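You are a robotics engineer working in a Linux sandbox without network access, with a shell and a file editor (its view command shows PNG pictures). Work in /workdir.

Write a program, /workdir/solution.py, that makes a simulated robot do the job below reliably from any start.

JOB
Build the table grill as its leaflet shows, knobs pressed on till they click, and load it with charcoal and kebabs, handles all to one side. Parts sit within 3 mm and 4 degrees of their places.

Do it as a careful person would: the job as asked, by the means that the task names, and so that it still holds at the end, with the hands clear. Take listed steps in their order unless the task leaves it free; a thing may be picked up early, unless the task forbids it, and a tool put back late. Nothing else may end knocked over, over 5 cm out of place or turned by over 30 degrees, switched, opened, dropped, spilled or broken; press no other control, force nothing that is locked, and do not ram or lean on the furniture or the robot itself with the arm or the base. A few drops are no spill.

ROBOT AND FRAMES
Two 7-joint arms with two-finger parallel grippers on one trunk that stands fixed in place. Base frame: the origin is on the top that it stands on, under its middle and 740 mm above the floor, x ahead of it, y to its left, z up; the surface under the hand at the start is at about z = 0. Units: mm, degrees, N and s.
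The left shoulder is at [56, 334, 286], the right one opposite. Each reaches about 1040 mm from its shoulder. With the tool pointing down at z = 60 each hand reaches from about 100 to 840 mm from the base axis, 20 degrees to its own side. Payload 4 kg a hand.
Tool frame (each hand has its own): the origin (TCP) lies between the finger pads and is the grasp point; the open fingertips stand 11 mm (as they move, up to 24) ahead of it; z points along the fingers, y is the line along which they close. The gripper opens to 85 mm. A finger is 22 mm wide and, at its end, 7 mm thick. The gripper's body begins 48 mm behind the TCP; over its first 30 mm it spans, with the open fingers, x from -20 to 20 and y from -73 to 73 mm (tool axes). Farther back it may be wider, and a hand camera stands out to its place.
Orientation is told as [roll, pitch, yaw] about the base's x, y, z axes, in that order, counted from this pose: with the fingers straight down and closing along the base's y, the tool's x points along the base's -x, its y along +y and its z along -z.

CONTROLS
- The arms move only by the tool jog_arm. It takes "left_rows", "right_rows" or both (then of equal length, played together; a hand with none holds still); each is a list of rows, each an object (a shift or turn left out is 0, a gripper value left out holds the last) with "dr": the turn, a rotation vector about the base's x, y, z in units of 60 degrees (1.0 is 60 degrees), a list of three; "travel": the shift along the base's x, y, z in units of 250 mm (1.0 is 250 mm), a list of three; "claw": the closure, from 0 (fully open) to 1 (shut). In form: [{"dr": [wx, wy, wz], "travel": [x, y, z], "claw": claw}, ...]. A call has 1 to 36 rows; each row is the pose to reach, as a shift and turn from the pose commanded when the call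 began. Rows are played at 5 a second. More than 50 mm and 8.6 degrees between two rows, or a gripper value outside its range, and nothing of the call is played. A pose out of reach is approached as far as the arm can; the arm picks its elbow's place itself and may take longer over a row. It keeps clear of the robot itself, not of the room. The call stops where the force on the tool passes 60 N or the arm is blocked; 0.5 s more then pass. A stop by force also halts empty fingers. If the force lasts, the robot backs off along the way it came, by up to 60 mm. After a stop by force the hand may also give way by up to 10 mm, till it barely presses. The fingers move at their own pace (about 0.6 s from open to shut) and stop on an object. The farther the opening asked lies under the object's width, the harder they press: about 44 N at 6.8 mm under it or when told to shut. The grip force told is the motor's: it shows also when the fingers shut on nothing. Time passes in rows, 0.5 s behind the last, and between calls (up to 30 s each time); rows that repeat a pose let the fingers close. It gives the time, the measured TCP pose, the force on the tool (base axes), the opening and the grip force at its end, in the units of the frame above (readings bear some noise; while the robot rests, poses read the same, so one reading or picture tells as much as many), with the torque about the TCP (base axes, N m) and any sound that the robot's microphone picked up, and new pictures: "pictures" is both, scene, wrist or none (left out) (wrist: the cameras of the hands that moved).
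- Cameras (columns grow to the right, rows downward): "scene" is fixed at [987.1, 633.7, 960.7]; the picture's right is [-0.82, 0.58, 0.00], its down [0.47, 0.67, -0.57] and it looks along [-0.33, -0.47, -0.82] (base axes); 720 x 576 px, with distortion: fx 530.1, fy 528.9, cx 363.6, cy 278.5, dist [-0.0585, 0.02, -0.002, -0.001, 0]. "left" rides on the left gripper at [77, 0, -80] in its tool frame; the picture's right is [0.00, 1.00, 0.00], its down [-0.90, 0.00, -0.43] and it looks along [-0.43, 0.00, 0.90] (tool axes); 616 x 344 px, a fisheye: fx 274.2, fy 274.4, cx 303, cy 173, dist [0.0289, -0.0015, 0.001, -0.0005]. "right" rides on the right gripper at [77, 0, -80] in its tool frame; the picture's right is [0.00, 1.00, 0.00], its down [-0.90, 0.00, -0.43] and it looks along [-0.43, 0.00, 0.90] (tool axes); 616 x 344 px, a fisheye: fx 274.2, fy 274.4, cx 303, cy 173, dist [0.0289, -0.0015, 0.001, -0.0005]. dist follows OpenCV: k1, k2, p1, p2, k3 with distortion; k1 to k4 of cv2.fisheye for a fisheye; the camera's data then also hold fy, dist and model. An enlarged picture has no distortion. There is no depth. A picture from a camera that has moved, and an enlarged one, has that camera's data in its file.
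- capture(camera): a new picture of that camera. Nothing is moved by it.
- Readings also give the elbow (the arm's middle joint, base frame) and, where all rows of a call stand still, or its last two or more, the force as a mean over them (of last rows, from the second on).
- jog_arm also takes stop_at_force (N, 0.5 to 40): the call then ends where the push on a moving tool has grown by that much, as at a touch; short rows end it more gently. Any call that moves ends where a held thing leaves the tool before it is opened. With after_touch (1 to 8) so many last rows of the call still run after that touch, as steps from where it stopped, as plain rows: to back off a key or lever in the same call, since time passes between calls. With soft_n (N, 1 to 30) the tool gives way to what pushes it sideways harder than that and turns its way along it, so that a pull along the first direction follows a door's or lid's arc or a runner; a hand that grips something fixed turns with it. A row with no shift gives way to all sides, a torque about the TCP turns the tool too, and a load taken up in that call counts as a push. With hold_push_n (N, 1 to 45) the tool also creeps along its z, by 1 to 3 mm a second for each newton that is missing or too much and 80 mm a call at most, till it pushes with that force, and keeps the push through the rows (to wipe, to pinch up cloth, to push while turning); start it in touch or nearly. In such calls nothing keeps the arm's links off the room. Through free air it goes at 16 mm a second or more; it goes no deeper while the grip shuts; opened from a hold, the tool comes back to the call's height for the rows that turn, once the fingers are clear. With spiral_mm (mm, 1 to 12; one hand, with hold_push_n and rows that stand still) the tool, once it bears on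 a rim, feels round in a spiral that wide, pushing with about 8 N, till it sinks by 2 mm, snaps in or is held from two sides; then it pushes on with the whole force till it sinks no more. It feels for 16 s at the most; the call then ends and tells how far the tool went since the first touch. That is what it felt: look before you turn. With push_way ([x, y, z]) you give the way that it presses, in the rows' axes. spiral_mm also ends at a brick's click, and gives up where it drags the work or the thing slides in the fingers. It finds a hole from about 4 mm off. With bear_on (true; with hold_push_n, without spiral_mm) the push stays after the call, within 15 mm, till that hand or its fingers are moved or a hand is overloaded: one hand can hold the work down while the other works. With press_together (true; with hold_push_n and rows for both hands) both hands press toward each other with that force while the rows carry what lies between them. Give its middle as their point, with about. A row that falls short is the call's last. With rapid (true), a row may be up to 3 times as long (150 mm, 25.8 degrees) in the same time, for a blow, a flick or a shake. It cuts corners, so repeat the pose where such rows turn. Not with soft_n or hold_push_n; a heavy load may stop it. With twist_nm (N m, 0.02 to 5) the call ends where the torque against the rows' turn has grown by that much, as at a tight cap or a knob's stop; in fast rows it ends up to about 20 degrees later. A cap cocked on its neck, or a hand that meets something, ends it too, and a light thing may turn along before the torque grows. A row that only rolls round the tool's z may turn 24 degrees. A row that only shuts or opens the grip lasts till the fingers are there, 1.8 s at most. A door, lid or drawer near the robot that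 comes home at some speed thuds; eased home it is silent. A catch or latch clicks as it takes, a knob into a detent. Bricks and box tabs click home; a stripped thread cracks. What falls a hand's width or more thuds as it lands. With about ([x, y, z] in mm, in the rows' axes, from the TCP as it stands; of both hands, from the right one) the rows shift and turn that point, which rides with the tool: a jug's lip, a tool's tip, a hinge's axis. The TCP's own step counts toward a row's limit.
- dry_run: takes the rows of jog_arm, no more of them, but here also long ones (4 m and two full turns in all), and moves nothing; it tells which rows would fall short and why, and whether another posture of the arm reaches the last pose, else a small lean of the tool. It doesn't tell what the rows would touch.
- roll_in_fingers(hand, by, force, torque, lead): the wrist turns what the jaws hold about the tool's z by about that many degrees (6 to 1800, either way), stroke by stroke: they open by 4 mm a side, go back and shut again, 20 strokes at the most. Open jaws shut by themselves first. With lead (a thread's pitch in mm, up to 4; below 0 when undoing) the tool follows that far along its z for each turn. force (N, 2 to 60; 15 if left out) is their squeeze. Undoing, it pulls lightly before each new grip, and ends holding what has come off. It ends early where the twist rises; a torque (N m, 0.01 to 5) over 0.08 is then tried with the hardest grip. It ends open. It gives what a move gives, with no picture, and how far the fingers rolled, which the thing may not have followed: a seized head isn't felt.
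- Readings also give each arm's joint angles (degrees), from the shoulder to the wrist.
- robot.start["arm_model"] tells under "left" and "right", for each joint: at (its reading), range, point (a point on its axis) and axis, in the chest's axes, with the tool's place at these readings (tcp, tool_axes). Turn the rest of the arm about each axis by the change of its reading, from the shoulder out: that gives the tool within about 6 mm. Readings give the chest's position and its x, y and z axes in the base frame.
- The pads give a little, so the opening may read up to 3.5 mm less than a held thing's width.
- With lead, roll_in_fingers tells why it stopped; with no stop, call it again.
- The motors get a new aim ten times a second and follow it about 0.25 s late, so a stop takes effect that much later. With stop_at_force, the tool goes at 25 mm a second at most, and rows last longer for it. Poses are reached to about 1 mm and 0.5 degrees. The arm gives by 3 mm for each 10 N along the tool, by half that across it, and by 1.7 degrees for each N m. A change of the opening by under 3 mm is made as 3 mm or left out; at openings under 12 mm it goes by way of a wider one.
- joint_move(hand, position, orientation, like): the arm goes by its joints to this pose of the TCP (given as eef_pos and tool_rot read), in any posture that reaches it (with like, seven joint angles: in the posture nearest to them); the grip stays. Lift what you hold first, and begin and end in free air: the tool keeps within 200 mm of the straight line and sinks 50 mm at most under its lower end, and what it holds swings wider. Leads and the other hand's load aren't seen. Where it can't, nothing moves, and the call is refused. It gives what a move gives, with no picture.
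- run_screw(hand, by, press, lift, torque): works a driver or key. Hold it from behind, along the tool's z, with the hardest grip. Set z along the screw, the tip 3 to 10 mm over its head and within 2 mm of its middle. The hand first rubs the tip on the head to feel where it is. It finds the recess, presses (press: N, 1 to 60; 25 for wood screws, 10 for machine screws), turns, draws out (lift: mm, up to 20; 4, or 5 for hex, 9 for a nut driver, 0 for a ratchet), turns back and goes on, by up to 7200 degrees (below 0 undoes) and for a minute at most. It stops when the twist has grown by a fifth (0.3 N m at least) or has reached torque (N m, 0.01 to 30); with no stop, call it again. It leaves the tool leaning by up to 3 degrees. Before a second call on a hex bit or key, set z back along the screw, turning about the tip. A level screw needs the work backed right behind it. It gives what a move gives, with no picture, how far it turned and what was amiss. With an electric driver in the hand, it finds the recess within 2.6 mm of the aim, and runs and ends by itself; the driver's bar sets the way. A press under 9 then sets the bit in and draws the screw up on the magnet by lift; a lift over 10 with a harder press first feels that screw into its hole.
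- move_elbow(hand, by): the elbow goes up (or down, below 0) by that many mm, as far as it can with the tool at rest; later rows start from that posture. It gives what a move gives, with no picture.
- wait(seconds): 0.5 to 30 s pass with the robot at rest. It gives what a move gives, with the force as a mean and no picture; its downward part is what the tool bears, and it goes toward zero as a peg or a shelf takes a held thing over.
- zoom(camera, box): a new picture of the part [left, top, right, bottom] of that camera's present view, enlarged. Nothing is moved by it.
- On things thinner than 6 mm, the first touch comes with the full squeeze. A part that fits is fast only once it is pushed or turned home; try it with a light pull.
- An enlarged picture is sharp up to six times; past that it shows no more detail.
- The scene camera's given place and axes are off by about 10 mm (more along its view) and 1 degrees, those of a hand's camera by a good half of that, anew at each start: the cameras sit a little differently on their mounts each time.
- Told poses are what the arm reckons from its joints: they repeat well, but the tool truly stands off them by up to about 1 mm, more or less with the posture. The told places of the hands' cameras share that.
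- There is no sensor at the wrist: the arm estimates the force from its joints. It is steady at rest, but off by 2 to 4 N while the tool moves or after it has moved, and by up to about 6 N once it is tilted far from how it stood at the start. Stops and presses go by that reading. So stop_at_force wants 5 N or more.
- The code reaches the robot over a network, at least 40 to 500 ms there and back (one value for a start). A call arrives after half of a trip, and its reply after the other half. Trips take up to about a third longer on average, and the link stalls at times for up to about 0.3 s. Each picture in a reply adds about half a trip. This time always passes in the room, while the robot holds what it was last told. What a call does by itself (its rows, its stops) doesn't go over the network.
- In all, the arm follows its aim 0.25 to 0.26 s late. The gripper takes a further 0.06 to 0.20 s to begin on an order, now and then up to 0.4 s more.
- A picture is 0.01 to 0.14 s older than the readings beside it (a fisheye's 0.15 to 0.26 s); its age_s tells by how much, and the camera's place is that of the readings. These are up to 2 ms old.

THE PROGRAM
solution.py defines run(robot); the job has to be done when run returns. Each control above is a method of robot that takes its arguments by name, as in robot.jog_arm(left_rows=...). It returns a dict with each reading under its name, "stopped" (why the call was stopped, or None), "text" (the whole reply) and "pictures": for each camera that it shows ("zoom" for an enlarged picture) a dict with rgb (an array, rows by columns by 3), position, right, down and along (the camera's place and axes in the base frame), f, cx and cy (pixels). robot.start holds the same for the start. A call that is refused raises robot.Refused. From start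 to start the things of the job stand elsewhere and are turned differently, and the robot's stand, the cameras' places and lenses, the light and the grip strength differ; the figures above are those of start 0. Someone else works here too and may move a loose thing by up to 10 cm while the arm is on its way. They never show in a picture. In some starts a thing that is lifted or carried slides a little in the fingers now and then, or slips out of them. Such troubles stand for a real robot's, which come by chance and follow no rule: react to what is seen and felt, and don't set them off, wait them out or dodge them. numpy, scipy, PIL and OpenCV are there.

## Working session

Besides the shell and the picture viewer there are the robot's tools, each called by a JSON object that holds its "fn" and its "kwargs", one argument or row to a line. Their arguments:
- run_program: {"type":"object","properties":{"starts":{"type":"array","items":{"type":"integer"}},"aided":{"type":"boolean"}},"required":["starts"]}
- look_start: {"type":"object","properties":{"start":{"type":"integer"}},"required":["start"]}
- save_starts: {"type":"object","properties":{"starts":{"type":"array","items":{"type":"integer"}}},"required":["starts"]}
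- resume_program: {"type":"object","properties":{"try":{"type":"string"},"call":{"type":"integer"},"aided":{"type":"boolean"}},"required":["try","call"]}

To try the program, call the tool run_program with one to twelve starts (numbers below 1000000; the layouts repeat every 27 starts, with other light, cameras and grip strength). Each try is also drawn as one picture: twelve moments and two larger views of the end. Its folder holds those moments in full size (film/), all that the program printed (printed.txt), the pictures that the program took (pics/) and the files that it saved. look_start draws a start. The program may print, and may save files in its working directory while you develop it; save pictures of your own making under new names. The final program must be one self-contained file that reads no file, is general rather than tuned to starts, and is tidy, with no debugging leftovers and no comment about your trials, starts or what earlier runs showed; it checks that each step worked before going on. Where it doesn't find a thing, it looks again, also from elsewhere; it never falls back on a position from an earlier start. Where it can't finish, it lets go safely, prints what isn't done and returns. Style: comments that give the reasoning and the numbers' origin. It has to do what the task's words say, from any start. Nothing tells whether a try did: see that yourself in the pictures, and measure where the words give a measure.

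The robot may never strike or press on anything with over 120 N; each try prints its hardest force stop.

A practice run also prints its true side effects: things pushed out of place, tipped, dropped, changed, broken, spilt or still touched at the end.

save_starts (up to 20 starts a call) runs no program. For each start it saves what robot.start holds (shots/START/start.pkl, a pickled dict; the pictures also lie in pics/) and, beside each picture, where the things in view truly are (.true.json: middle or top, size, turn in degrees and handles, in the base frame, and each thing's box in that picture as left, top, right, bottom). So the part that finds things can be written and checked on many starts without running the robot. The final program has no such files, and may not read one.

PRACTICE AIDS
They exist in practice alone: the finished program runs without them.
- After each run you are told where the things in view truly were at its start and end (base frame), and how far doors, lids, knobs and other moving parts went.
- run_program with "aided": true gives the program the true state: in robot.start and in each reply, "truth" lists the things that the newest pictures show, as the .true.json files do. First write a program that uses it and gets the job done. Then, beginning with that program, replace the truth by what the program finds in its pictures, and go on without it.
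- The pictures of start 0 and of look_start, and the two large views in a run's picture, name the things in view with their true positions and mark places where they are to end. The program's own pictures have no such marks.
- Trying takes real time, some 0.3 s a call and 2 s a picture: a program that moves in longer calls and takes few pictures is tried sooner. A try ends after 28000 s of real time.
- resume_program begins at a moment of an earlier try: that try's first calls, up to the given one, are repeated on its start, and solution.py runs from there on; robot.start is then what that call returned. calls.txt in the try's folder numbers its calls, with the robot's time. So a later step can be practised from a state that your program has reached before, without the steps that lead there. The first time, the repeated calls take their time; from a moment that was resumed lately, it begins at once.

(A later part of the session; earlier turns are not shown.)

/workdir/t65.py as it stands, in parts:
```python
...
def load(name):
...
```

```bash
cd /workdir; cat src/j_job.py; cat build.py; cat dev/log.py dev/fault.py dev/xl.py dev/x4.py
```

```text
# ----------------------------------------------------------------------------
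# The job.
# ----------------------------------------------------------------------------
PATIENCE = 10  # moves and troubles in a row that may pass with no further part seated


class Job:
    def __init__(self, robot):
        self.robot, self.bench = robot, Bench(robot)
        self.survey = Survey(self.bench)
        self.seats, self.steps = dict(SEATS), list(SEATS)  # the steps that are left
        self.in_work = None  # the part that was last reached for
        self.setbacks, self.failed = 0, []  # since the last progress, and the tool's poses at troubles

    def free_seats(self, kind):
        return [s for s in self.seats[kind] if not any(p.seat is s for p in self.bench.parts)]

    # --- measuring ---
    def close_pictures(self, hand, part, place):
        """The hand's picture of a part and the grill round its place, and the scene camera's."""
        frame = self.bench.frame
        margin = 45 if part.kind == "briquette" else 25  # so that the nearest walls show
        x, y, z = part.corners(place).T
        near = box((x.min() - margin, x.max() + margin), (y.min() - margin, y.max() + margin), (z.min(), POST_TOP))
        return [self.bench.picture(hand, np.r_[part.corners(), apply(frame.pose, near)]),
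                self.bench.picture(None, np.r_[part.corners(), frame.corners()])]

    def measure(self, pictures, part, shift, angle, hand=None):
        """Fit a part and the frame together, as they stand in the first of some pictures.

        The part may be off by a shift and an angle, in the hand that holds it or else
        on the frame. False if it isn't there."""
        bench, frame = self.bench, self.bench.frame
        # Seen from above, the walls hide most of the frame, and their tops stand in for it.
        marks = [(frame, frame.shape)] + [(p, p.shape.above(60)) for p in bench.parts if p.seat is not None
                                          and "wall" in p.kind and part.kind in ("briquette", "kebab")]
        for spread in (1.0, 0.3):
            unknowns = Unknowns()
            frame_move = unknowns.add(np.array([2, 2, 0.6]) * spread, np.array([0.1, 0.1, 0.5]) * spread)
            part_move = unknowns.add(np.array(shift) * spread, np.array(angle) * spread)

            def on_frame(thing):
                within = inverse(frame.pose) @ thing.pose
                return lambda x: frame.pose @ frame_move(x) @ within

            def place(x, unmoved=on_frame(part), held=hand and inverse(hand.pose) @ part.pose):
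                return hand.pose @ part_move(x) @ held if hand else unmoved(x) @ part_move(x)

            sights = []
            for picture in pictures:
                error = unknowns.add(0 if picture is pictures[0] else 1.5, 0)
                sights.append(seen_by(picture, part.shape, place, bench.screens(part), error))
                sights += [seen_by(picture, shape, on_frame(mark), bench.screens(mark), error) for mark, shape in marks]
            fit = Fit(sights, unknowns.sigma, 3000)
            of_part = sights[::len(marks) + 1]
            if fit.support_of([s for s in sights if s not in of_part]) < 0.5:
                raise Trouble("the frame isn't where it was")
            if fit.support_of(of_part) < 0.5:
                return False
            part.pose = place(fit.x)
            bench.move_frame(frame.pose @ frame_move(fit.x))
        return True

    def sits_in(self, part, place):
        """The job allows 3 mm and 4 degrees. Some of that is left for the measuring, unless
        seating the part anew hasn't helped. Its height is measured less well, and only tells
        whether it rests on something else."""
        share = 0.77 if self.setbacks < 4 else 0.95
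        shift = (part.pose - place)[:3, 3]
        return np.hypot(*shift[:2]) < 3 * share and abs(shift[2]) < 4 and apart(part.pose, place)[1] < 4 * share

    def check(self, pictures, part):
        """Measure a part on the grill, and note the seat that it sits in. False if it isn't seen."""
        part.seat = None
        if not self.measure(pictures, part, (1.5, 1.5, 0.7), (0.8, 0.8, 2)):
            return False
        for seat, turned in itertools.product(self.free_seats(part.kind), turns(part.kind)):
            if self.sits_in(part, self.bench.frame.pose @ seat @ turned):
                part.seat = seat
        return True

    def review(self, kind):
        """Check all parts of a kind that are on the grill, from three sides. For a knob
        only its click counts."""
        parts = [p for p in self.bench.all(kind) if self.bench.on_grill(p) and kind != "knob"]
        if parts:
            pictures, _ = self.bench.look_closely(parts, self.bench.frame)
            for part in parts:
                if not self.check(pictures, part):
                    self.in_work = part
                    raise Trouble(f"a {kind} isn't in its place")

    # --- picking ---
    def locate(self, hand, part):
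        """Fit a part that lies before the hand. Returns how far its corners were off."""
        before, found = part.corners(), copy.copy(part)
        fit = fit_lying(found, [self.bench.picture(hand, before)], self.bench.screens(part), 4)
        if fit.count < 8:
            return 0.0  # hidden from here; the grip will tell
        if fit.support < 0.6 or fit.support_across() < 0.35:
            raise Trouble(f"a {part.kind} isn't where it was")
        part.pose = found.pose
        return np.linalg.norm(part.corners() - before, axis=1).max()

    def pick(self, hand, grip, part):
        opening = self.bench.opening(grip, part)
        self.bench.go(hand, backed(part.pose @ grip.tool, HOVER), opening)
        # A part that is far off may have been caught on the move, and is looked at again.
        if not any(self.locate(hand, part) < 6 for _ in range(3)):
            raise Trouble(f"a {part.kind} doesn't lie still")
        at = part.pose @ grip.tool
        if not hand.play([backed(at, HOVER - 10), at, at], stop_at_force=TOUCH):
            raise Trouble(f"the fingers met something over a {part.kind}")
        if self.locate(hand, part) > 5:
            raise Trouble(f"a {part.kind} has moved from between the fingers")
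        hand.set_gap(grip.shut)
        if not hand.grips(grip.width):
            hand.set_gap(opening)
            raise Trouble(f"the fingers missed a {part.kind}")
        part.home, part.grip = part.pose, grip
        hand.load, hand.hold = part, inverse(grip.tool)

    # --- placing ---
    def lower(self, hand, T):
        """Feel down to a pose with a part. Returns how far above it the hand came to rest."""
        hand.feel_down(raised(T, -1))
        if not hand.grips(hand.load.grip.width):
            raise Trouble(f"a {hand.load.kind} has slipped out of the fingers")
        return hand.pose[2, 3] - T[2, 3]

    def let_go(self, hand, rise):
        grip, hand.load = hand.load.grip, None
        hand.set_gap(grip.parting)
        if not hand.travel([backed(hand.pose, rise)]):
            raise Trouble("the hand didn't come free")

    def set_down(self, hand, place):
        part, at = hand.load, place @ inverse(hand.hold)
        self.bench.go(hand, raised(at, HOVER))
        self.lower(hand, at)
        self.let_go(hand, HOVER)
        part.pose = place

    def lower_onto_seat(self, hand, place, rise, aside, slack):
        """Aim a held part at its place, or a little aside of it, and lower it. False if it
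        stops short by more than the slack."""
        bench, part = self.bench, hand.load
        bench.go(hand, raised(bench.frame.pose @ place @ inverse(hand.hold), rise))
        # The pads fix a part across them; along them it can slide and swivel.
        pictures = self.close_pictures(hand, part, place)
        if not any(self.measure(pictures, part, (3 * k, 0.4, 3 * k), (1.0, 4 * k, 0.7), hand) for k in (1, 3)):
            raise Trouble(f"a {part.kind} is no longer in the fingers as it was")
        hand.hold = inverse(hand.pose) @ part.pose
        at = bench.frame.pose @ place @ inverse(hand.hold)
        at = shifted(at, aside[0] * np.cross(at[:3, 1], -UP) + aside[1] * at[:3, 1])
        hand.travel([raised(at, rise - 5)])
        # A part that is stopped by a mouth's edge often slips in with that stop, so it is lowered twice.
        return any(self.lower(hand, at) < slack for _ in range(2))

    def press_home(self, hand, knob):
        """Press a knob till it clicks, with the shut fingertips; in the grip it would slide."""
        hand.set_gap(0)
        room, (lean, yaw) = self.bench.room(hand, knob), lean_and_yaw(hand.pose)
        for share in (0, 0.25, 0.5, 0.75, 1):  # as upright as the reach and the room allow
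            T = tool_at((0, 0, 0), yaw, share * lean)
            tips = apply(T, np.vstack(pads(0)))
            lowest = tips[tips[:, 2] < tips[:, 2].min() + 1].mean(0)
            at = shifted(T, apply(knob.pose, (0, 0, KNOB_HEIGHT)) - lowest)
            if hand.strain(raised(at, 30)) < 0.6 and room.clearance(at, 0) > 10:
                break
        for push in (35, 45, 45):  # a push fit takes up to 45 N
            hand.travel([raised(at, 20), raised(at, 8)])
            hand.play([raised(at, -6)], stop_at_force=TOUCH)
            # The arm spreads under the push. Unless the tool gives way to that, the
            # knob is pushed sideways too, and jams on its pin.
            hand.play([hand.aim] * 8, hold_push_n=push, push_way=[0, 0, -1], soft_n=3)
            hand.travel([raised(hand.pose, HOVER)])
            if "snap" in hand.heard:
                return
        raise Trouble("a knob doesn't click")

    def seat(self, hand, seat, place):
        bench, part, hand.heard = self.bench, hand.load, ""
        # The aim is least sure along the tool's x, which the hand's camera sees foreshortened.
        for tries, aside in enumerate(((0, 0), (1.1, 0), (-1.1, 0), (0, 0), (0, 1), (0, -1))):
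            # A part that misses is caught 8 mm or more too high; only pan and grate can rest on something
            # lower. Heights are measured to 3 mm, so after three tries the check has the last word.
            slack = 2.8 if part.kind in ("pan", "grate") and tries < 3 else 6.5
            if self.lower_onto_seat(hand, place, clear_of_grill(part.kind, seat), aside, slack):
                break
        else:
            raise Trouble(f"a {part.kind} doesn't go into its place")
        self.let_go(hand, 30 if part.kind == "knob" else HOVER)
        part.pose = bench.frame.pose @ place
        if part.kind == "knob":
            self.press_home(hand, part)
            part.seat = seat
        elif not self.check(self.close_pictures(hand, part, place), part) or part.seat is None:
            self.review(part.kind)

    # --- the steps ---
    def choose_handle_side(self, planner, kebabs):
        """The handles may point to either side; take the one that the arms manage better."""
        self.seats["kebab"] = min(([seat @ pose(yaw=yaw) for seat in SEATS["kebab"]] for yaw in (0, 180)),
                                  key=lambda seats: sum(m.cost if m else 20 for m in planner.direct(kebabs, seats)))

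    def move_one(self, kind):
        """Bring a loose part of a kind to a seat, or nearer to that."""
        bench, planner = self.bench, Planner(self.bench, kind, self.failed)
        loose = [p for p in bench.all(kind) if p.seat is None]
        if not loose:
            raise Trouble(f"a {kind} isn't to be seen")
        if kind == "kebab" and len(self.free_seats(kind)) == len(NOTCHES):
            self.choose_handle_side(planner, loose)
        # A part that lies astray on the grill would be in the others' way, so it comes first.
        loose, seats = [p for p in loose if bench.on_grill(p)][:1] or loose, self.free_seats(kind)
        # The hardest seat gets the first choice of parts.
        direct = max(filter(None, planner.direct(loose, seats)), key=lambda m: m.cost, default=None)
        move = direct or planner.by_way_of_table(loose, seats[0])
        if move is None:
            self.in_work = loose[0]  # it may have been seen wrongly
            raise Trouble(f"no hand can bring a {kind} to its place")
        part = self.in_work = move.pick.item
        part.pose, place = part.pose @ move.pick.turned, move.place.item @ move.place.turned
        try:
            self.pick(move.hand, move.grip, part)
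            if direct:
                self.seat(move.hand, move.place.item, place)
            else:
                self.set_down(move.hand, place)
        except Trouble:
            self.failed.append(move.hand.pose)
            raise

    def free_hands(self):
        """Put back what is still held, and lift the hands over all that may have fallen."""
        for hand in self.bench.hands:
            part = hand.load
            if part and hand.grips(part.grip.width):
                self.set_down(hand, part.home)
            elif part:
                hand.load, part.pose = None, part.home
            hand.travel([hand.drawn_in(raised(hand.aim, max(0, 190 - hand.aim[2, 3])))])

    def recover(self):
        kind = self.steps[0]
        self.free_hands()
        self.survey.look_again(self.in_work, kind, self.free_seats(kind))
        self.in_work = None
        if any(p.seat is None and self.bench.on_grill(p) for p in self.bench.all(kind)):
            self.review(kind)

    def advance(self):
        kind = self.steps[0]
        if self.free_seats(kind):
            self.move_one(kind)
        else:
            if kind in ("briquette", "kebab"):  # they lie loose, so one may have shifted another
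                self.review(kind)
            if not self.free_seats(kind):
                self.steps.pop(0)

    def work(self):
        progress, lost = 0, False
        while self.steps and self.setbacks < PATIENCE:
            self.setbacks += 1
            try:
                if not self.survey.done:
                    self.survey.first_look()
                elif lost:
                    self.recover()
                lost = False
                self.advance()
            except (Trouble, self.robot.Refused) as trouble:
                print("Trouble:", str(trouble).split(";")[0])
                lost = True
            reached = sum(p.seat is not None for p in self.bench.parts) + len(SEATS) - len(self.steps)
            if reached > progress:
                progress, self.setbacks, self.failed = reached, 0, []

    def withdraw(self):
        """End with the hands empty and clear. A part that can't be put back is lowered where it is."""
        for _ in range(3):
            try:
                self.free_hands()
                return self.bench.park(*self.bench.hands)
            except (Trouble, self.robot.Refused):
                for hand in filter(lambda h: h.load, self.bench.hands):
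                    hand.feel_down(raised(hand.pose, -hand.load.corners()[:, 2].min()))
                    hand.set_gap(hand.load.grip.parting)


def run(robot):
    job = Job(robot)
    try:
        job.work()
    finally:
        job.withdraw()
        print("Not done: " + ", ".join(f"{len(job.free_seats(kind))} x {kind}" for kind in job.steps)
              if job.steps else "The grill is built and loaded.")
import sys,glob
parts=sorted(glob.glob('src/*.py'))
if len(sys.argv)>1 and sys.argv[1]=='--only': 
    parts=[p for p in parts if p[4] in sys.argv[2]]; extra=sys.argv[3:]
else: extra=sys.argv[1:]
open('solution.py','w').write(''.join(open(p).read() for p in parts)+''.join('\n\n'+open(p).read() for p in extra))
# ---- development only: logs what the program does ----
import time as _t
_L=open('dev.log','w') if __name__!='dv' else None
def _log(*a):
    n=globals().get('REC');s='%3d'%n.n if n else ''
    print(s,*a,file=_L,flush=True)
_FITS=[];_S={}
def _wrap(cls,name,before=None,after=None):
    f=getattr(cls,name)
    def g(*a,**k):
        if before: before(*a,**k)
        try: r=f(*a,**k)
        except Trouble as e:
            if not hasattr(e,'told'): e.told=1;_log('TROUBLE in',name,str(e)[:110],_sup() if _FITS else '',_FITS and '%.2f'%_FITS[-1].support_across());_shot('trouble')
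            raise
        if after: after(r,*a,**k)
        return r
    setattr(cls,name,g)
def _p(T): return '[%.1f %.1f %.1f | %.1f %.1f]'%(*T[:3,3],yaw_of(T),np.degrees(np.arccos(np.clip(T[2,2],-1,1))))
def _f(v): return '['+' '.join('%.1f'%x for x in v)+']'
def _shot(tag,fit=None):
    fit=fit or (_FITS and _FITS[-1])
    if not fit or not fit.sights: return
    out={}
    for s in fit.sights:
        im=out.setdefault(id(s.picture),(255*(np.clip(s.picture.smooth[:,:,::-1],0,255)/255.)**.7).astype(np.uint8).copy())
        for p,h in zip(s.pixels,getattr(s,'hits',np.zeros(len(s.pixels)))): cv2.circle(im,tuple(np.round(p*16).astype(int)),16,(0,255,0) if h else (0,0,255),-1,cv2.LINE_AA,4)
    ims=list(out.values())[:3];H=max(i.shape[0] for i in ims)
    import os;os.makedirs('fits',exist_ok=True)
    cv2.imwrite('fits/%04d_%s.jpg'%(REC.n,tag),np.hstack([np.pad(i,((0,H-i.shape[0]),(0,0),(0,0))) for i in ims]))
_wrap(Fit,'__init__',after=lambda r,s,*a,**k:(_FITS.append(s),len(_FITS)>3 and _FITS.pop(0)))
def _sup(f=None): f=f or _FITS[-1];return ' '.join('%.2f/%d'%(f.support_of([s]),s.outline.sum()) for s in f.sights[:12])
def _play(r,h,poses,gap=None,**o):
    heard=REC.last.get('heard') or ''
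    if o or not r or heard or gap in (0,8.5):
        _log('   play',h.side[0],o and list(o.values()),'stop=%s'%str(h.stopped)[:70] if not r else '',heard,'err',_f(h.pose[:3,3]-poses[-1][:3,3]),'F',_f(h.force),'M',_f(np.array(REC.last[h.side+'_ft_torque'])*10),'gap',h.gap,'G %.0f'%h.squeeze)
_wrap(Hand,'play',after=_play)
_wrap(Hand,'swing_elbow',lambda h,p:_S.update(e=h.elbow.copy(),f=h.elbow_fault(h.angles,p),T=h.pose),lambda r,h,p:_log('   swing',h.side,_f(_S['e']),'->',_f(h.elbow),'fault %.0f -> %.0f'%(_S['f'],h.elbow_fault(h.angles,p))))
def _rd(r,h,reply):
    import re
    m=re.findall(r'.*leant.*',reply.get('text',''))
    if m: _log('   LEANT',m,_f(h.elbow))
_wrap(Hand,'read',after=_rd)
_wrap(Bench,'drive',after=lambda r,b,h,T,g:apart(h.pose,T)[0]>2 and _log('   drive missed',_f(h.pose[:3,3]-T[:3,3])))
_sg=Survey.suggest
def _suggest(s,k,c,p,o,lift=0):
    r=sorted(_sg(s,k,c,p,o,lift),key=lambda r:-r[0]);_log('suggest',k,lift,' '.join('%.2f'%a+_f([*q.pose[:2,3],yaw_of(q.pose)]) for a,q in r[:c+1]));return r
Survey.suggest=_suggest
_wrap(Survey,'find_leaflet',after=lambda r,s,*a:_log('leaflet',[_p(p.pose) for p in s.bench.all('leaflet')]))
_wrap(Survey,'calibrate',after=lambda r,s:_log('calibrated',_p(s.bench.frame.pose),[_f(h.camera.offset) for h in s.bench.hands]))
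_wrap(Survey,'find_frame_again',lambda s,p:_S.update(F=s.bench.frame.pose),lambda r,s,p:_log('frame again',_f(difference(_S['F'],s.bench.frame.pose)),'%.2f'%_FITS[-1].support))
_wrap(Survey,'is_there',after=lambda r,s,p,pics:(not r or _FITS[-1].support<.7) and _log('   is_there',r,p.kind,_p(p.pose),'%.2f %.2f'%(_FITS[-1].support,_FITS[-1].support_across()),'tone',_S.get('tone')))
def _tone(r,s,part,pictures):
    t,v=tone_at((part.samples()+part.middle)/2,LOOKS[part.kind].tone,pictures,s.bench.cover(part.kind,part));_S['tone']='%.2f'%(t@v/max(v.sum(),1))
    if r and t@v<.45*v.sum(): _log('   weak tone',part.kind,_S['tone'])
_wrap(Survey,'has_its_tone',after=_tone)
_ff=fit_freely
def fit_freely(*a):
    _S['best']=_ff(*a);return _S['best']
def _insp(r,s,p):
    best=_S['best']
    _log('inspect',r,p.kind,_p(_S['I']),'->',_p(p.pose),_sup(best),'across %.2f'%best.support_across(),'tone',_S.get('tone'),'merit',int(best.merit()),'clear',s.lies_clear(p),'cpu %.0f'%_t.process_time());_shot('inspect',best)
_wrap(Survey,'inspect',lambda s,p:_S.update(I=p.pose),_insp)
def _b4pick(j,h,g,p): _S['T']=p.pose.copy();_log('PICK',p.kind,h.side,_p(p.pose),'lean %.0f'%tilt_of(p.pose@g.tool),'/ %.0f'%np.degrees(np.arccos(-g.tool[2,2])),'w',g.width,'cpu %.0f'%_t.process_time())
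_wrap(Job,'pick',_b4pick,lambda r,j,h,g,p:(_log('   picked; moved',_f(difference(_S['T'],p.pose)),_sup()),_shot('pick')))
def _b4m(j,pics,p,*a): _S['T']=p.pose.copy();_S['F']=j.bench.frame.pose.copy();_S['piv']=a[2].pose.copy() if len(a)>2 else None
def _true_off(p,place):
    tr=REC.last.get('truth',[]);fr=[t for t in tr if 'frame' in t['name']]
    c=p.middle;near=[t for t in tr if np.linalg.norm(t['centre']-c)<12 and p.kind.split()[0][:4] in t['name']]
    if not fr or not near: return ''
    f=pose(*fr[0]['centre'][:2],0,fr[0]['yaw']+180*(abs(wrap(fr[0]['yaw']-yaw_of(_S['J'].bench.frame.pose)))>90));d=apply(inverse(f),near[0]['centre'])-p.corners(place).mean(0)
    return 'TRUE '+_f(d)+' (meas '+_f(apply(inverse(_S['J'].bench.frame.pose),c)-p.corners(place).mean(0))+') tilt %s'%near[0].get('tilt')
def _am(r,j,pics,p,*a):
    F=j.bench.frame.pose;h=[h for h in j.bench.hands if h.load is p];_S['J']=j
    place=min((s@t for s in j.seats[p.kind] for t in turns(p.kind)),key=lambda s:sum(apart(F@s,p.pose)))
    _log('   measure',('in hand '+_f(difference(_S['piv'],p.pose@inverse(_S['T'])@_S['piv']))+' F '+_f(h[0].force)) if h else ('REVIEW ' if len(pics)>2 else 'SEATED ')+_f(difference(F@place,p.pose))+' '+_true_off(p,place),'frame',_f(difference(_S['F'],F)[[0,1,2,5]]),_sup(),'' if r else 'LOST');_shot('held' if h else 'seated%d'%len(_FITS[-1].sights) if len(pics)<3 else 'review%d'%(p.middle[1]))
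_wrap(Job,'measure',_b4m,_am)
def _al(r,j,h,p): _log('   locate %.1f'%r,_f(difference(_S['L'],p.pose)[[0,1,5]]),_sup(),'across %.2f'%_FITS[-1].support_across())
_wrap(Job,'locate',lambda j,h,p:_S.update(L=p.pose.copy()),_al)
_TR=[]
def _truth(r):
    for t in r.get('truth',[]):
        v=np.r_[t['centre'],t['yaw'] or 0,t.get('tilt') or 0]
        if not any(n==t['name'] and np.abs(v-o).max()<2.5 for n,o in _TR):
            _TR.append((t['name'],v))
            if REC.n>45: _log('      ~',t['name'],_f(v))
for _n in ('advance','recover'): _wrap(Job,_n)
_wrap(Survey,'first_look')
_wrap(Job,'set_down',lambda j,h,p:_log('   down at',_p(p)))
_wrap(Job,'seat',lambda j,h,s,p:_log('   to',_p(p)))
def _layout(r,s):
    import pickle;b=s.bench
    pickle.dump(dict(parts=[(p.kind,p.pose) for p in b.parts],holders=[(p.kind,p.pose) for p in b.holders],table=b.table.parts),open('layout.pkl','wb'))
_wrap(Survey,'first_look',after=_layout)
# ---- development only: lets parts drop early in their carry ----
FAULTS={'pan':1,'grate':1,'knob':2,'briquette':2,'kebab':2};ROWS=(3,10)
_F={'armed':None}
def _fpick(r,j,h,g,p):
    if 'rng' not in _F: _F['rng']=np.random.default_rng(int(abs(REC.start['left_eef_pos'][0]*10+REC.start['pictures']['scene']['position'][0]*1000)))
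    left=len(j.free_seats(p.kind));n=FAULTS.get(p.kind,0)
    if n and _F['rng'].random()<n/left and p.__dict__.get('dropped') is None and not _F.get('just'):
        FAULTS[p.kind]-=1;_F['armed']=(h,g,int(_F['rng'].integers(*ROWS)));_F['just']=1
    else: _F['just']=0
_wrap(Job,'pick',after=_fpick)
_ga=Recorder.__getattr__
def _fga(s,name):
    call=_ga(s,name)
    if name!='jog_arm' or not _F['armed']: return call
    def faulty(**kw):
        h,g,k=_F['armed'];key=h.side+'_rows'
        if key not in kw or len(kw)>1: return call(**kw)
        _F['armed']=None;rows=kw[key][:k+2];k=min(k,len(rows)-1)
        for row in rows[k-1:]: row['claw']=1-min(g.width+8,85)/85
        call(**{key:rows})
        r=dict(call(**{key:[{'claw':1-g.shut/85}]*2}));r['stopped']='stopped in row %d: INJECTED drop'%k
        return r
    return faulty
Recorder.__getattr__=_fga
np.set_printoptions(precision=1,suppress=True,linewidth=170)
class X:
    def __init__(s,robot):
        s.robot=robot;s.b=Bench(robot);s.L,s.R=s.b.hands;s.n=0
        for h in s.b.hands: h.unwind_shoulder()
        s.truth=robot.start['truth'];s.b.parts=[Part('leaflet',pose(380,100))]
        for t in s.truth:
            k=[k for k,w in (('frame','frame'),('pan','pan'),('grate','grate'),('long wall','long'),('short wall','short'),('briquette','briq'),('kebab','kebab')) if w in t['name']][0]
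            p=Part(k,pose(*t['centre'][:2],LIES_AT.get(k,0),t['yaw']-90*(k in('briquette','kebab')))@pose(-19.5*(k=='kebab')));p.t=t;s.b.parts.append(p)
    def see(s,name,near,tag=None,r=130):
        p=s.b.scene.lens.project(box((near[0]-r,near[0]+r),(near[1]-r,near[1]+r),(0,120)))
        lo,hi=np.clip(p.min(0),0,(720,576)),np.clip(p.max(0),0,(720,576))
        rep=s.robot.zoom(camera='scene',box=[*map(float,lo),*map(float,hi)])
        if tag: s.n+=1;cv2.imwrite('x%02d_%s.png'%(s.n,tag),rep['pictures']['zoom']['rgb'][:,:,::-1])
        return s.near(rep['truth'],name,near)
    def near(s,truth,name,near):
        return min((t for t in truth if name in t['name']),key=lambda t:np.hypot(*(np.array(t['centre'][:2])-near[:2])),default=None)
    def hsee(s,h,name,near,tag=None):
        rep=s.robot.capture(camera=h.side)
        if tag: s.n+=1;cv2.imwrite('x%02d_%s.png'%(s.n,tag),rep['pictures'][h.side]['rgb'][:,:,::-1])
        t=s.near(rep['truth'],name,near)
        if tag: print(tag,t and (t['centre'],t['yaw'],t['tilt']),'F',h.force,'gap',h.gap,'G',h.squeeze,'z %.1f'%h.pose[2,3],h.stopped and h.stopped[:110])
        return t
    def go(s,h,T,gap=None,z=260):
        s.b.go(h,T,gap)
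    def weigh(s,h):
        r=s.robot.wait(seconds=2);h.read(r);return h.force
    def best(s,h,Ts): return min(Ts,key=h.strain)
    def lay_flat(s,h,t,at,yaw):
        P=pose(*t['centre'][:2],10,t['yaw']);g=GRIPS['short wall'][6]
        Tp=s.best(h,[P@q@g.tool for q in turns('pan')])
        s.go(h,raised(Tp,60),22);h.travel([Tp]);h.set_gap(0);h.travel([raised(Tp,130)]);f1=s.weigh(h);p=[p for p in s.b.parts if getattr(p,'t',0) is t][0];h.load=p;h.hold=inverse(Tp)@P
        Q=s.best(h,[pose(*at,1,yaw)@turn(x=25)@q@g.tool for q in turns('pan')])
        s.go(h,Q,z=235);h.set_gap(60);h.load=None;s.b.parts.remove(p);h.travel([shifted(Q@pose(z=-40),(0,0,30))]);s.go(h,raised(Tp,130));print('weight',f1-s.weigh(h))
_rd0=Hand.read
def _rd(s,r):
    _rd0(s,r)
    if s.side=='right' and s.elbow[1]<-345 or 'leant' in r.get('text',''): print('  elbow',s.elbow,np.degrees(s.angles),s.pose[:3,3],'leant' in r.get('text',''))
Hand.read=_rd
def tips(T,gap): 
    return apply(T,np.vstack(pads(gap)))[:,2].min()
def run(robot):
    x=X(robot);h=x.R
    t=x.near(x.truth,'short',(600,-212))
    x.lay_flat(h,t,(430,-220),-90)
    view=tool_at((380,-220,150),-90)
    x.go(h,view,0)
    t=x.hsee(h,'short',(380,-220),'flat')
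    P=pose(*t['centre'][:2],0,t['yaw']);c=P[:3,3]
    # friction: pad on table, plate on table
    for name,at in (('pad',c+(0,-100,0)),('plate',c)):
        T=tool_at(at+(0,0,24.2),-90);h.travel([raised(h.aim,0)]);x.go(h,raised(T,12),0);h.feel_down(raised(T,-6))
        if name=='pad': z0=tips(h.pose,0);print('table',z0)
        h.play([h.aim]*5,hold_push_n=25);f0=h.force
        for d in (-1,1):
            h.play([shifted(h.aim,(0,d*k,0)) for k in np.linspace(1,16,8)],hold_push_n=25,bear_on=True);print(name,d,f0,h.force)
        h.travel([raised(h.pose,20)]);print('free',h.force)
    x.go(h,view,34);t=x.hsee(h,'short',c,'flat');P=pose(*t['centre'][:2],z0,t['yaw'])
    # corner pinch
    for ins in (4,):
        c=apply(P,(58-ins*.707,45-ins*.707,0));T=x.best(h,[tool_at(c,t['yaw']+45+a) for a in (0,180)])
        T=raised(T,z0+0.2-tips(T,25));x.go(h,raised(T,15),38);h.travel([T]);x.hsee(h,'short',c,'before')
        h.set_gap(0);x.hsee(h,'short',c,'corner')
        h.travel([raised(T,20)]);x.hsee(h,'short',c,'lifted');h.set_gap(50)
    x.go(h,view,85)
    t=x.hsee(h,'short',(380,-220),'flat')
    # straddle: P's y points from E to T, toward the robot
    P=pose(*t['centre'][:2],z0,t['yaw'])
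    if P[0,1]>0: P=P@pose(yaw=180)
    tip=tips_ahead(85)
    T=x.best(h,[P@pose(0,-45-1.5,0.4)@turn(x=1.8)@pose(0,42.5,tip,yaw)@DOWN for yaw in (0,180)])
    x.go(h,raised(T,15),85)
    h.feel_down(raised(T,-8));x.hsee(h,'short',c,'straddle')
    h.play([h.aim]*4,hold_push_n=10);
    h.play([h.aim]*4,72,hold_push_n=10,bear_on=True);x.hsee(h,'short',c,'closed')
    piv=P@pose(0,45,0);T0=h.aim;last=0
    for a in (8,16,25):
        h.play([piv@pose(0,b*1.5,0)@turn(x=-b)@inverse(piv)@T0 for b in np.linspace(last,a,8)[1:]],hold_push_n=10,push_way=[0,0,-1],bear_on=True);last=a
        x.hsee(h,'short',c,'roll%d'%a)
    x.see('short',c,'scene')
```

```bash
cd /workdir; cat dev/trace.py; cat last.py | head -40; ls shots | head -40; ls shots/12 shots/12/pics 2>/dev/null; ls runs | grep start12
```

```text
# ---- development only: records every call; can replay an earlier record first ----
import pickle as _pk, time as _tm, os as _os
np.set_printoptions(precision=2,suppress=True,linewidth=170)
def _pack(r):
    r=dict(r)
    if 'pictures' in r: r['pictures']={k:{**p,'rgb':cv2.imencode('.png',np.ascontiguousarray(p['rgb']),[cv2.IMWRITE_PNG_COMPRESSION,1])[1]} for k,p in r['pictures'].items()}
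    return r
def _unpack(r):
    r=dict(r)
    if 'pictures' in r: r['pictures']={k:{**p,'rgb':cv2.imdecode(p['rgb'],1)} for k,p in r['pictures'].items()}
    return r
def _records(f):
    out=[]
    with open(f,'rb') as h:
        while True:
            try: out.append(_pk.load(h))
            except Exception: return out
class EndOfRecord(BaseException): pass
class Recorder:
    def __init__(s,robot,old=None,upto=0,write=True):
        s.robot=robot;s.n=0;s.old=_records(old)[:upto+1] if old else []
        s.Refused=robot.Refused if robot else type('Refused',(Exception,),{})
        s.f=open('trace.pkl','wb') if write else None
        s.start=_unpack(s.old[0][2]) if s.old else robot.start
        s.last=s.start;s._put('start',{},s.start)
    def _put(s,name,kw,r):
        if s.f: _pk.dump((name,kw,_pack(r)),s.f);s.f.flush()
    def __getattr__(s,name):
        def call(**kw):
            s.n+=1
            if s.n<len(s.old):
                if s.old[s.n][0]!=name: raise EndOfRecord(f'call {s.n}: {name} but recorded {s.old[s.n][0]}')
                kw,r=s.old[s.n][1],_unpack(s.old[s.n][2])
            elif s.robot is None: raise EndOfRecord(f'call {s.n}: {name} {str(kw)[:200]}')
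            else: r=getattr(s.robot,name)(**kw)
            s._put(name,kw,r);s.last=r
            if '_truth' in globals(): _truth(r)
            return r
        return call
REPLAY=None
_run=run
def run(robot):
    global REC
    REC=Recorder(robot,*(REPLAY or ()))
    t=_tm.time()
    try: _run(REC)
    finally: print('real %.0f s, cpu %.0f s, %d calls'%(_tm.time()-t,_tm.process_time(),REC.n))
# last.py RUN[:call]... : the last wide scene zoom of each run, tiled
import sys,pickle,cv2,numpy as np
out=[]
for a in sys.argv[1:]:
    run,_,upto=a.partition(':');best=None
    with open(f'runs/{run}/trace.pkl','rb') as h:
        for n in range(int(upto or 99999)+1):
            try: name,kw,r=pickle.load(h)
            except Exception: break
            if name=='zoom' and kw['camera']=='scene' and kw['box'][2]-kw['box'][0]>400: best=r['pictures']['zoom']['rgb']
    im=cv2.imdecode(best,1)[:,:,::-1];h,w=im.shape[:2];im=(255*(im/np.percentile(im,99)).clip(0,1)**.8).astype(np.uint8)
    out.append(cv2.resize(im[int(h*.12):int(h*.92),int(w*.08):int(w*.85)],(600,560)))
out+=[0*out[0]]*(len(out)%2 if len(out)>1 else 0)
cv2.imwrite('view/v.png',np.vstack([np.hstack(out[i:i+2]) for i in range(0,len(out),2)]))
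0
1
10
11
12
13
14
15
16
17
18
19
2
20
21
22
23
24
25
26
27
28
29
3
30
31
32
33
34
35
36
37
38
39
4
5
6
7
8
9
shots/12:
pics
start.pkl

shots/12/pics:
000_left.json
000_left.png
000_left.true.json
000_right.json
000_right.png
000_right.true.json
000_scene.json
000_scene.png
000_scene.true.json
018_start12
020_start12
021_start12
022_start12
023_start12
024_start12
```

{"fn": "look_start", "kwargs": {
  "start": 12
}}

```text
t: 0.0
left_eef_pos: [414.9, 198.2, 353.2]
left_tool_rot: [0.0, 0.2, 0.1]
left_force: [0.0, 0.0, 0.0]
left_ft_torque: [0.0, 0.0, 0.0]
left_finger_gap: 85.1
left_grasp_force: 0.1
left_joint angles: [-31.9, 27.0, -81.0, 86.2, 26.5, 89.5, 131.5]
left_elbow: [212.0, 437.0, 664.1]
right_eef_pos: [419.2, -188.7, 265.3]
right_tool_rot: [0.1, -0.1, 0.0]
right_force: [0.0, 0.0, 0.0]
right_ft_torque: [0.0, 0.0, 0.0]
right_finger_gap: 85.1
right_grasp_force: 0.2
right_joint angles: [-14.2, 18.9, -46.9, 98.4, 14.6, 69.0, 143.6]
right_elbow: [185.9, -368.8, 684.9]
chest position: [-0.1, 0.0, 285.7]
chest axes: [[1.0, 0.0004, 0.0], [-0.0004, 1.0, 0.0], [0.0, 0.0, 1.0]]
pictures: runs/032_start12/pics/000_scene.png, runs/032_start12/pics/000_right.png, runs/032_start12/pics/000_left.png
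```

View /workdir/runs/032_start12/pics/000_scene.png

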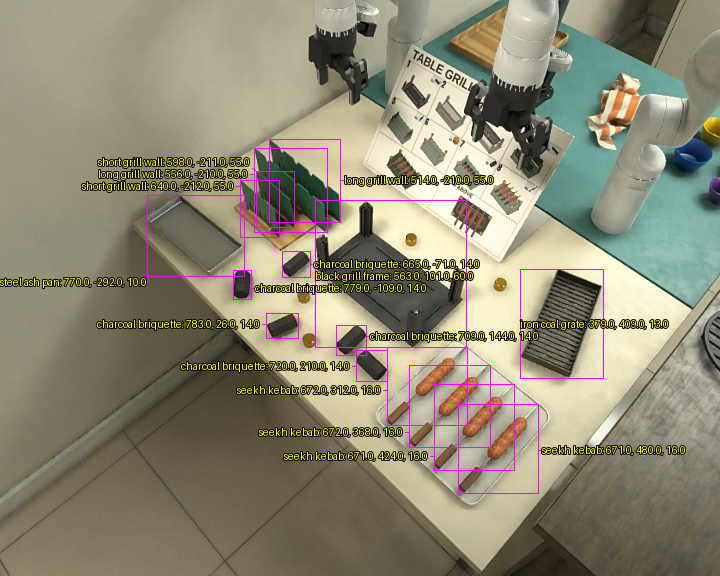

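View /workdir/runs/032_start12/pics/000_right.png

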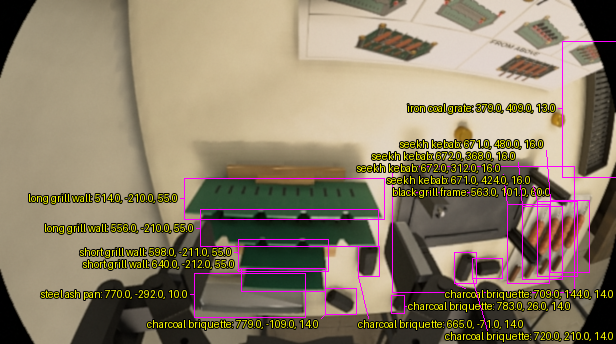

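```bash
cd /workdir; python - <<'E'
import json
for t in json.load(open('shots/12/pics/000_scene.true.json')): print({k:v for k,v in t.items() if k!='box'})
E
ls view | head -50; ls runs/024_start12; cat runs/024_start12/printed.txt | head -40
```

```text
a.jpg
a.png
s1.png
s2.png
s3.png
v.png
calls.txt
dev.log
film
film.png
fits
pics
printed.txt
solution.py
trace.pkl
Trouble: a grate isn't where it was
The grill is built and loaded.
real 1514 s, cpu 123 s, 479 callsTraceback (most recent call last):
  File "<stdin>", line 2, in <module>
AttributeError: 'str' object has no attribute 'items'
```

```bash
cd /workdir; for f in runs/*/dev.log; do awk -v f=$f '/PICK/{p=$0} /TROUBLE/{ if (p ~ /wall/) {print f; print "   " p; print "   " substr($0,1,170); c=6} next} c>0 && /~.*wall/ {print "      " $0; c--}' $f; done 2>/dev/null | awk '!s[$0]++' | head -120
```

```text
runs/014_start1/dev.log
    81 PICK long wall left [464.0 -225.5 10.0 | 91.0 0.0] lean 18 w 3 cpu 33
    86 TROUBLE in drive no clear way for the arm 0.97/159 0.99
       87       ~ long grill wall [463.0 -225.0 115.0 91.0 0.0]
    90 TROUBLE in drive no clear way for the arm 0.97/159 0.99
runs/016_start2/dev.log
   112 PICK short wall right [638.3 -256.4 10.0 | 96.9 0.0] lean 18 w 3 cpu 44
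   113 TROUBLE in drive the right arm was stopped: stopped in row 36 (right hand): the arm was blocked (upper arm on something outside); the commanded pose is now the measur
   135 PICK short wall right [598.3 -261.1 10.0 | 95.9 0.0] lean 18 w 3 cpu 54
   136 TROUBLE in drive the right arm was stopped: out of reach 0.93/42 1.00/40 1.00/40 1.00/40 0.96
   156 PICK short wall right [640.1 -258.8 10.0 | 95.9 0.0] lean 18 w 3 cpu 63
   157 TROUBLE in drive the right arm was stopped: stopped in row 26 (right hand): the arm was blocked (upper arm on something outside); the commanded pose is now the measur
      190       ~ short grill wall [508.0 215.0 176.0 -174.0 0.0]
      193       ~ short grill wall [509.0 216.0 170.0 -174.0 0.0]
      194       ~ short grill wall [509.0 216.0 63.0 -173.0 0.0]
      205       ~ short grill wall [539.0 -32.0 175.0 -173.0 0.0]
      208       ~ short grill wall [539.0 -32.0 171.0 -173.0 0.0]
      209       ~ short grill wall [538.0 -32.0 63.0 -173.0 0.0]
runs/017_start8/dev.log
   106 PICK long wall left [498.9 -157.5 10.0 | -73.0 0.0] lean 24 w 3 cpu 58
   112 TROUBLE in drive the left arm was stopped: stopped in row 4 (left hand): the held thing left the tool; the commanded pose is now the measured one 1.00/126 1.00
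      137       ~ long grill wall [628.0 106.0 176.0 90.0 0.0]
      140       ~ long grill wall [630.0 109.0 172.0 90.0 1.0]
      141       ~ long grill wall [630.0 109.0 63.0 90.0 0.0]
      151       ~ long grill wall [500.0 109.0 176.0 -90.0 0.0]
      154       ~ long grill wall [500.0 109.0 171.0 -90.0 0.0]
      155       ~ long grill wall [500.0 109.0 63.0 -90.0 1.0]
runs/018_start12/dev.log
   115 PICK short wall right [600.2 -212.1 10.0 | -91.9 0.0] lean 30 w 3 cpu 39
   129 TROUBLE in check a short wall isn't in its place 0.15/34 0.95/208 0.88/24 0.90/403 0.90
      159       ~ short grill wall [561.0 226.0 153.0 -179.0 0.0]
      165       ~ short grill wall [558.0 225.0 153.0 -179.0 0.0]
      169       ~ short grill wall [560.0 224.0 173.0 -179.0 1.0]
   149 PICK short wall right [639.0 -211.6 10.0 | -91.1 0.0] lean 30 w 3 cpu 48
   190 TROUBLE in seat a short wall doesn't go into its place 0.98/129 0.87/188 0.98/103 0.84/483 0.86
      191       ~ short grill wall [638.0 -213.0 116.0 89.0 1.0]
   214 PICK short wall right [638.7 -210.1 10.0 | -90.3 0.0] lean 30 w 3 cpu 59
   255 TROUBLE in seat a short wall doesn't go into its place 0.98/128 0.85/186 0.98/102 0.84/483 0.86
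      258       ~ short grill wall [636.0 -213.0 55.0 88.0 4.0]
   281 PICK short wall right [629.9 -216.7 10.0 | -89.6 0.0] lean 30 w 3 cpu 70
   283 TROUBLE in locate a short wall isn't where it was 0.38/137 0.49
   303 PICK short wall right [629.1 -216.5 10.0 | -90.6 0.0] lean 30 w 3 cpu 76
   305 TROUBLE in locate a short wall isn't where it was 0.47/136 0.47
   325 PICK short wall right [630.3 -211.8 10.0 | -91.1 0.0] lean 30 w 3 cpu 84
   330 TROUBLE in locate a short wall isn't where it was 0.59/142 0.54
runs/018_start17/dev.log
   143 PICK short wall right [603.6 -226.0 10.0 | 86.4 0.0] lean 24 w 3 cpu 58
   149 TROUBLE in drive the right arm was stopped: stopped in row 4 (right hand): the held thing left the tool; the commanded pose is now the measured one 0.97/142 0.96
      177       ~ short grill wall [600.0 -224.0 55.0 86.0 0.0]
      177       ~ short grill wall [568.0 2.0 204.0 -147.0 42.0]
      178       ~ short grill wall [539.0 222.0 195.0 0.0 0.0]
      179       ~ short grill wall [538.0 222.0 175.0 0.0 0.0]
      182       ~ short grill wall [540.0 222.0 171.0 0.0 0.0]
      183       ~ short grill wall [540.0 222.0 63.0 0.0 0.0]
runs/018_start8/dev.log
    97 PICK long wall right [459.7 -170.2 10.0 | 106.8 0.0] lean 0 w 3 cpu 38
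   104 TROUBLE in drive the right arm was stopped: stopped in row 13 (right hand): the held thing left the tool; the commanded pose is now the measured one 1.00/110 1.00
      105       ~ long grill wall [426.0 -176.0 21.0 91.0 104.0]
   124 TROUBLE in next_move a long wall isn't to be seen 1.00/42 1.00/40 1.00/40 1.00/40 0.97
   143 TROUBLE in next_move a long wall isn't to be seen 0.95/42 1.00/40 1.00/40 1.00/40 0.99
   164 TROUBLE in next_move a long wall isn't to be seen 1.00/40 1.00/40 0.95/40 1.00/40 0.93
   183 TROUBLE in next_move a long wall isn't to be seen 1.00/40 1.00/40 1.00/40 1.00/40 0.97
   202 TROUBLE in next_move a long wall isn't to be seen 1.00/42 1.00/40 1.00/40 1.00/40 0.95
runs/024_start19/dev.log
   267 PICK short wall right [660.4 -252.5 10.0 | 88.7 0.0] lean 0 / 0 w 3 cpu 65
   274 TROUBLE in drive the right arm was stopped in row 4 (right hand): the held thing left the tool; the commanded pose is now the m 0.98/129 0.97
   315 PICK short wall left [522.7 11.4 18.1 | -104.1 7.1] lean 7 / 0 w 3 cpu 76
   319 TROUBLE in locate a short wall isn't where it was 0.56/50 0.61
      357       ~ short grill wall [453.0 -46.0 169.0 -14.0 0.0]
      360       ~ short grill wall [451.0 -47.0 172.0 -14.0 0.0]
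      361       ~ short grill wall [451.0 -46.0 63.0 -14.0 0.0]
runs/028_start54/dev.log
   160 PICK short wall right [627.9 -158.7 10.0 | 105.7 0.0] lean 0 / 0 w 3 cpu 58
   167 TROUBLE in drive the right arm was stopped in row 4 (right hand): the held thing left the tool; the commanded pose is now the m 0.98/84 0.82
      205       ~ short grill wall [532.0 -24.0 176.0 4.0 0.0]
      208       ~ short grill wall [532.0 -25.0 172.0 4.0 0.0]
      209       ~ short grill wall [532.0 -25.0 63.0 4.0 0.0]
runs/029_start56/dev.log
   289 PICK short wall right [640.7 -257.1 10.0 | 96.2 0.0] lean 0 / 0 w 3 cpu 88
   292 TROUBLE in locate a short wall isn't where it was 0.40/129 0.39
      334       ~ short grill wall [539.0 -32.0 177.0 7.0 0.0]
      337       ~ short grill wall [537.0 -32.0 170.0 6.0 2.0]
      338       ~ short grill wall [539.0 -31.0 64.0 6.0 1.0]
      346       ~ short grill wall [537.0 -32.0 173.0 7.0 0.0]
      349       ~ short grill wall [536.0 -32.0 167.0 6.0 1.0]
   326 PICK short wall right [640.9 -256.0 10.7 | -83.3 6.2] lean 6 / 0 w 3 cpu 95
   369 TROUBLE in seat a short wall doesn't go into its place 1.00/99 0.85/219 0.87/70 0.93/384 0.90
      371       ~ short grill wall [636.0 -260.0 110.0 96.0 6.0]
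      372       ~ short grill wall [637.0 -260.0 71.0 97.0 6.0]
      373       ~ short grill wall [634.0 -260.0 70.0 97.0 10.0]
      374       ~ short grill wall [642.0 -261.0 55.0 97.0 6.0]
      428       ~ short grill wall [536.0 -33.0 63.0 7.0 0.0]
   405 PICK short wall right [637.8 -261.3 10.4 | -83.1 5.8] lean 8 / 6 w 3 cpu 105
   446 TROUBLE in seat a short wall doesn't go into its place 0.98/133 0.87/271 0.74/57 0.92/356 0.88
      448       ~ short grill wall [642.0 -264.0 112.0 96.0 6.0]
      449       ~ short grill wall [643.0 -263.0 69.0 96.0 6.0]
      450       ~ short grill wall [641.0 -270.0 55.0 97.0 6.0]
      490       ~ short grill wall [535.0 -32.0 176.0 -173.0 0.0]
      493       ~ short grill wall [537.0 -32.0 171.0 -174.0 0.0]
      494       ~ short grill wall [538.0 -32.0 63.0 -173.0 0.0]
runs/029_start58/dev.log
   367 PICK short wall right [580.8 -241.2 10.0 | 125.2 0.0] lean 0 / 0 w 3 cpu 125
   373 TROUBLE in drive the right arm was stopped in row 5 (right hand): the held thing left the tool; the commanded pose is now the m 1.00/116 1.00
      421       ~ short grill wall [538.0 -49.0 177.0 -6.0 0.0]
      424       ~ short grill wall [538.0 -49.0 171.0 -6.0 0.0]
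      425       ~ short grill wall [538.0 -48.0 63.0 -6.0 0.0]
runs/029_start60/dev.log
   172 PICK long wall right [535.2 -255.4 10.0 | 82.5 0.0] lean 0 / 0 w 3 cpu 68
   174 TROUBLE in locate a long wall isn't where it was 0.43/201 0.45
      218       ~ long grill wall [484.0 79.0 177.0 90.0 0.0]
      221       ~ long grill wall [485.0 81.0 171.0 90.0 0.0]
      222       ~ long grill wall [485.0 80.0 63.0 90.0 0.0]
   226 PICK short wall right [618.5 -266.3 10.0 | -97.4 0.0] lean 24 / 24 w 3 cpu 80
   231 TROUBLE in pick a short wall has moved from between the fingers 0.66/113 0.80
   268 PICK short wall right [577.2 -261.0 10.0 | 82.3 0.0] lean 24 / 24 w 3 cpu 89
   272 TROUBLE in locate a short wall isn't where it was 0.43/121 0.20
      313       ~ short grill wall [571.0 -261.0 195.0 83.0 6.0]
      315       ~ short grill wall [574.0 -8.0 200.0 -132.0 33.0]
      316       ~ short grill wall [550.0 205.0 175.0 0.0 0.0]
      319       ~ short grill wall [549.0 205.0 172.0 0.0 0.0]
```

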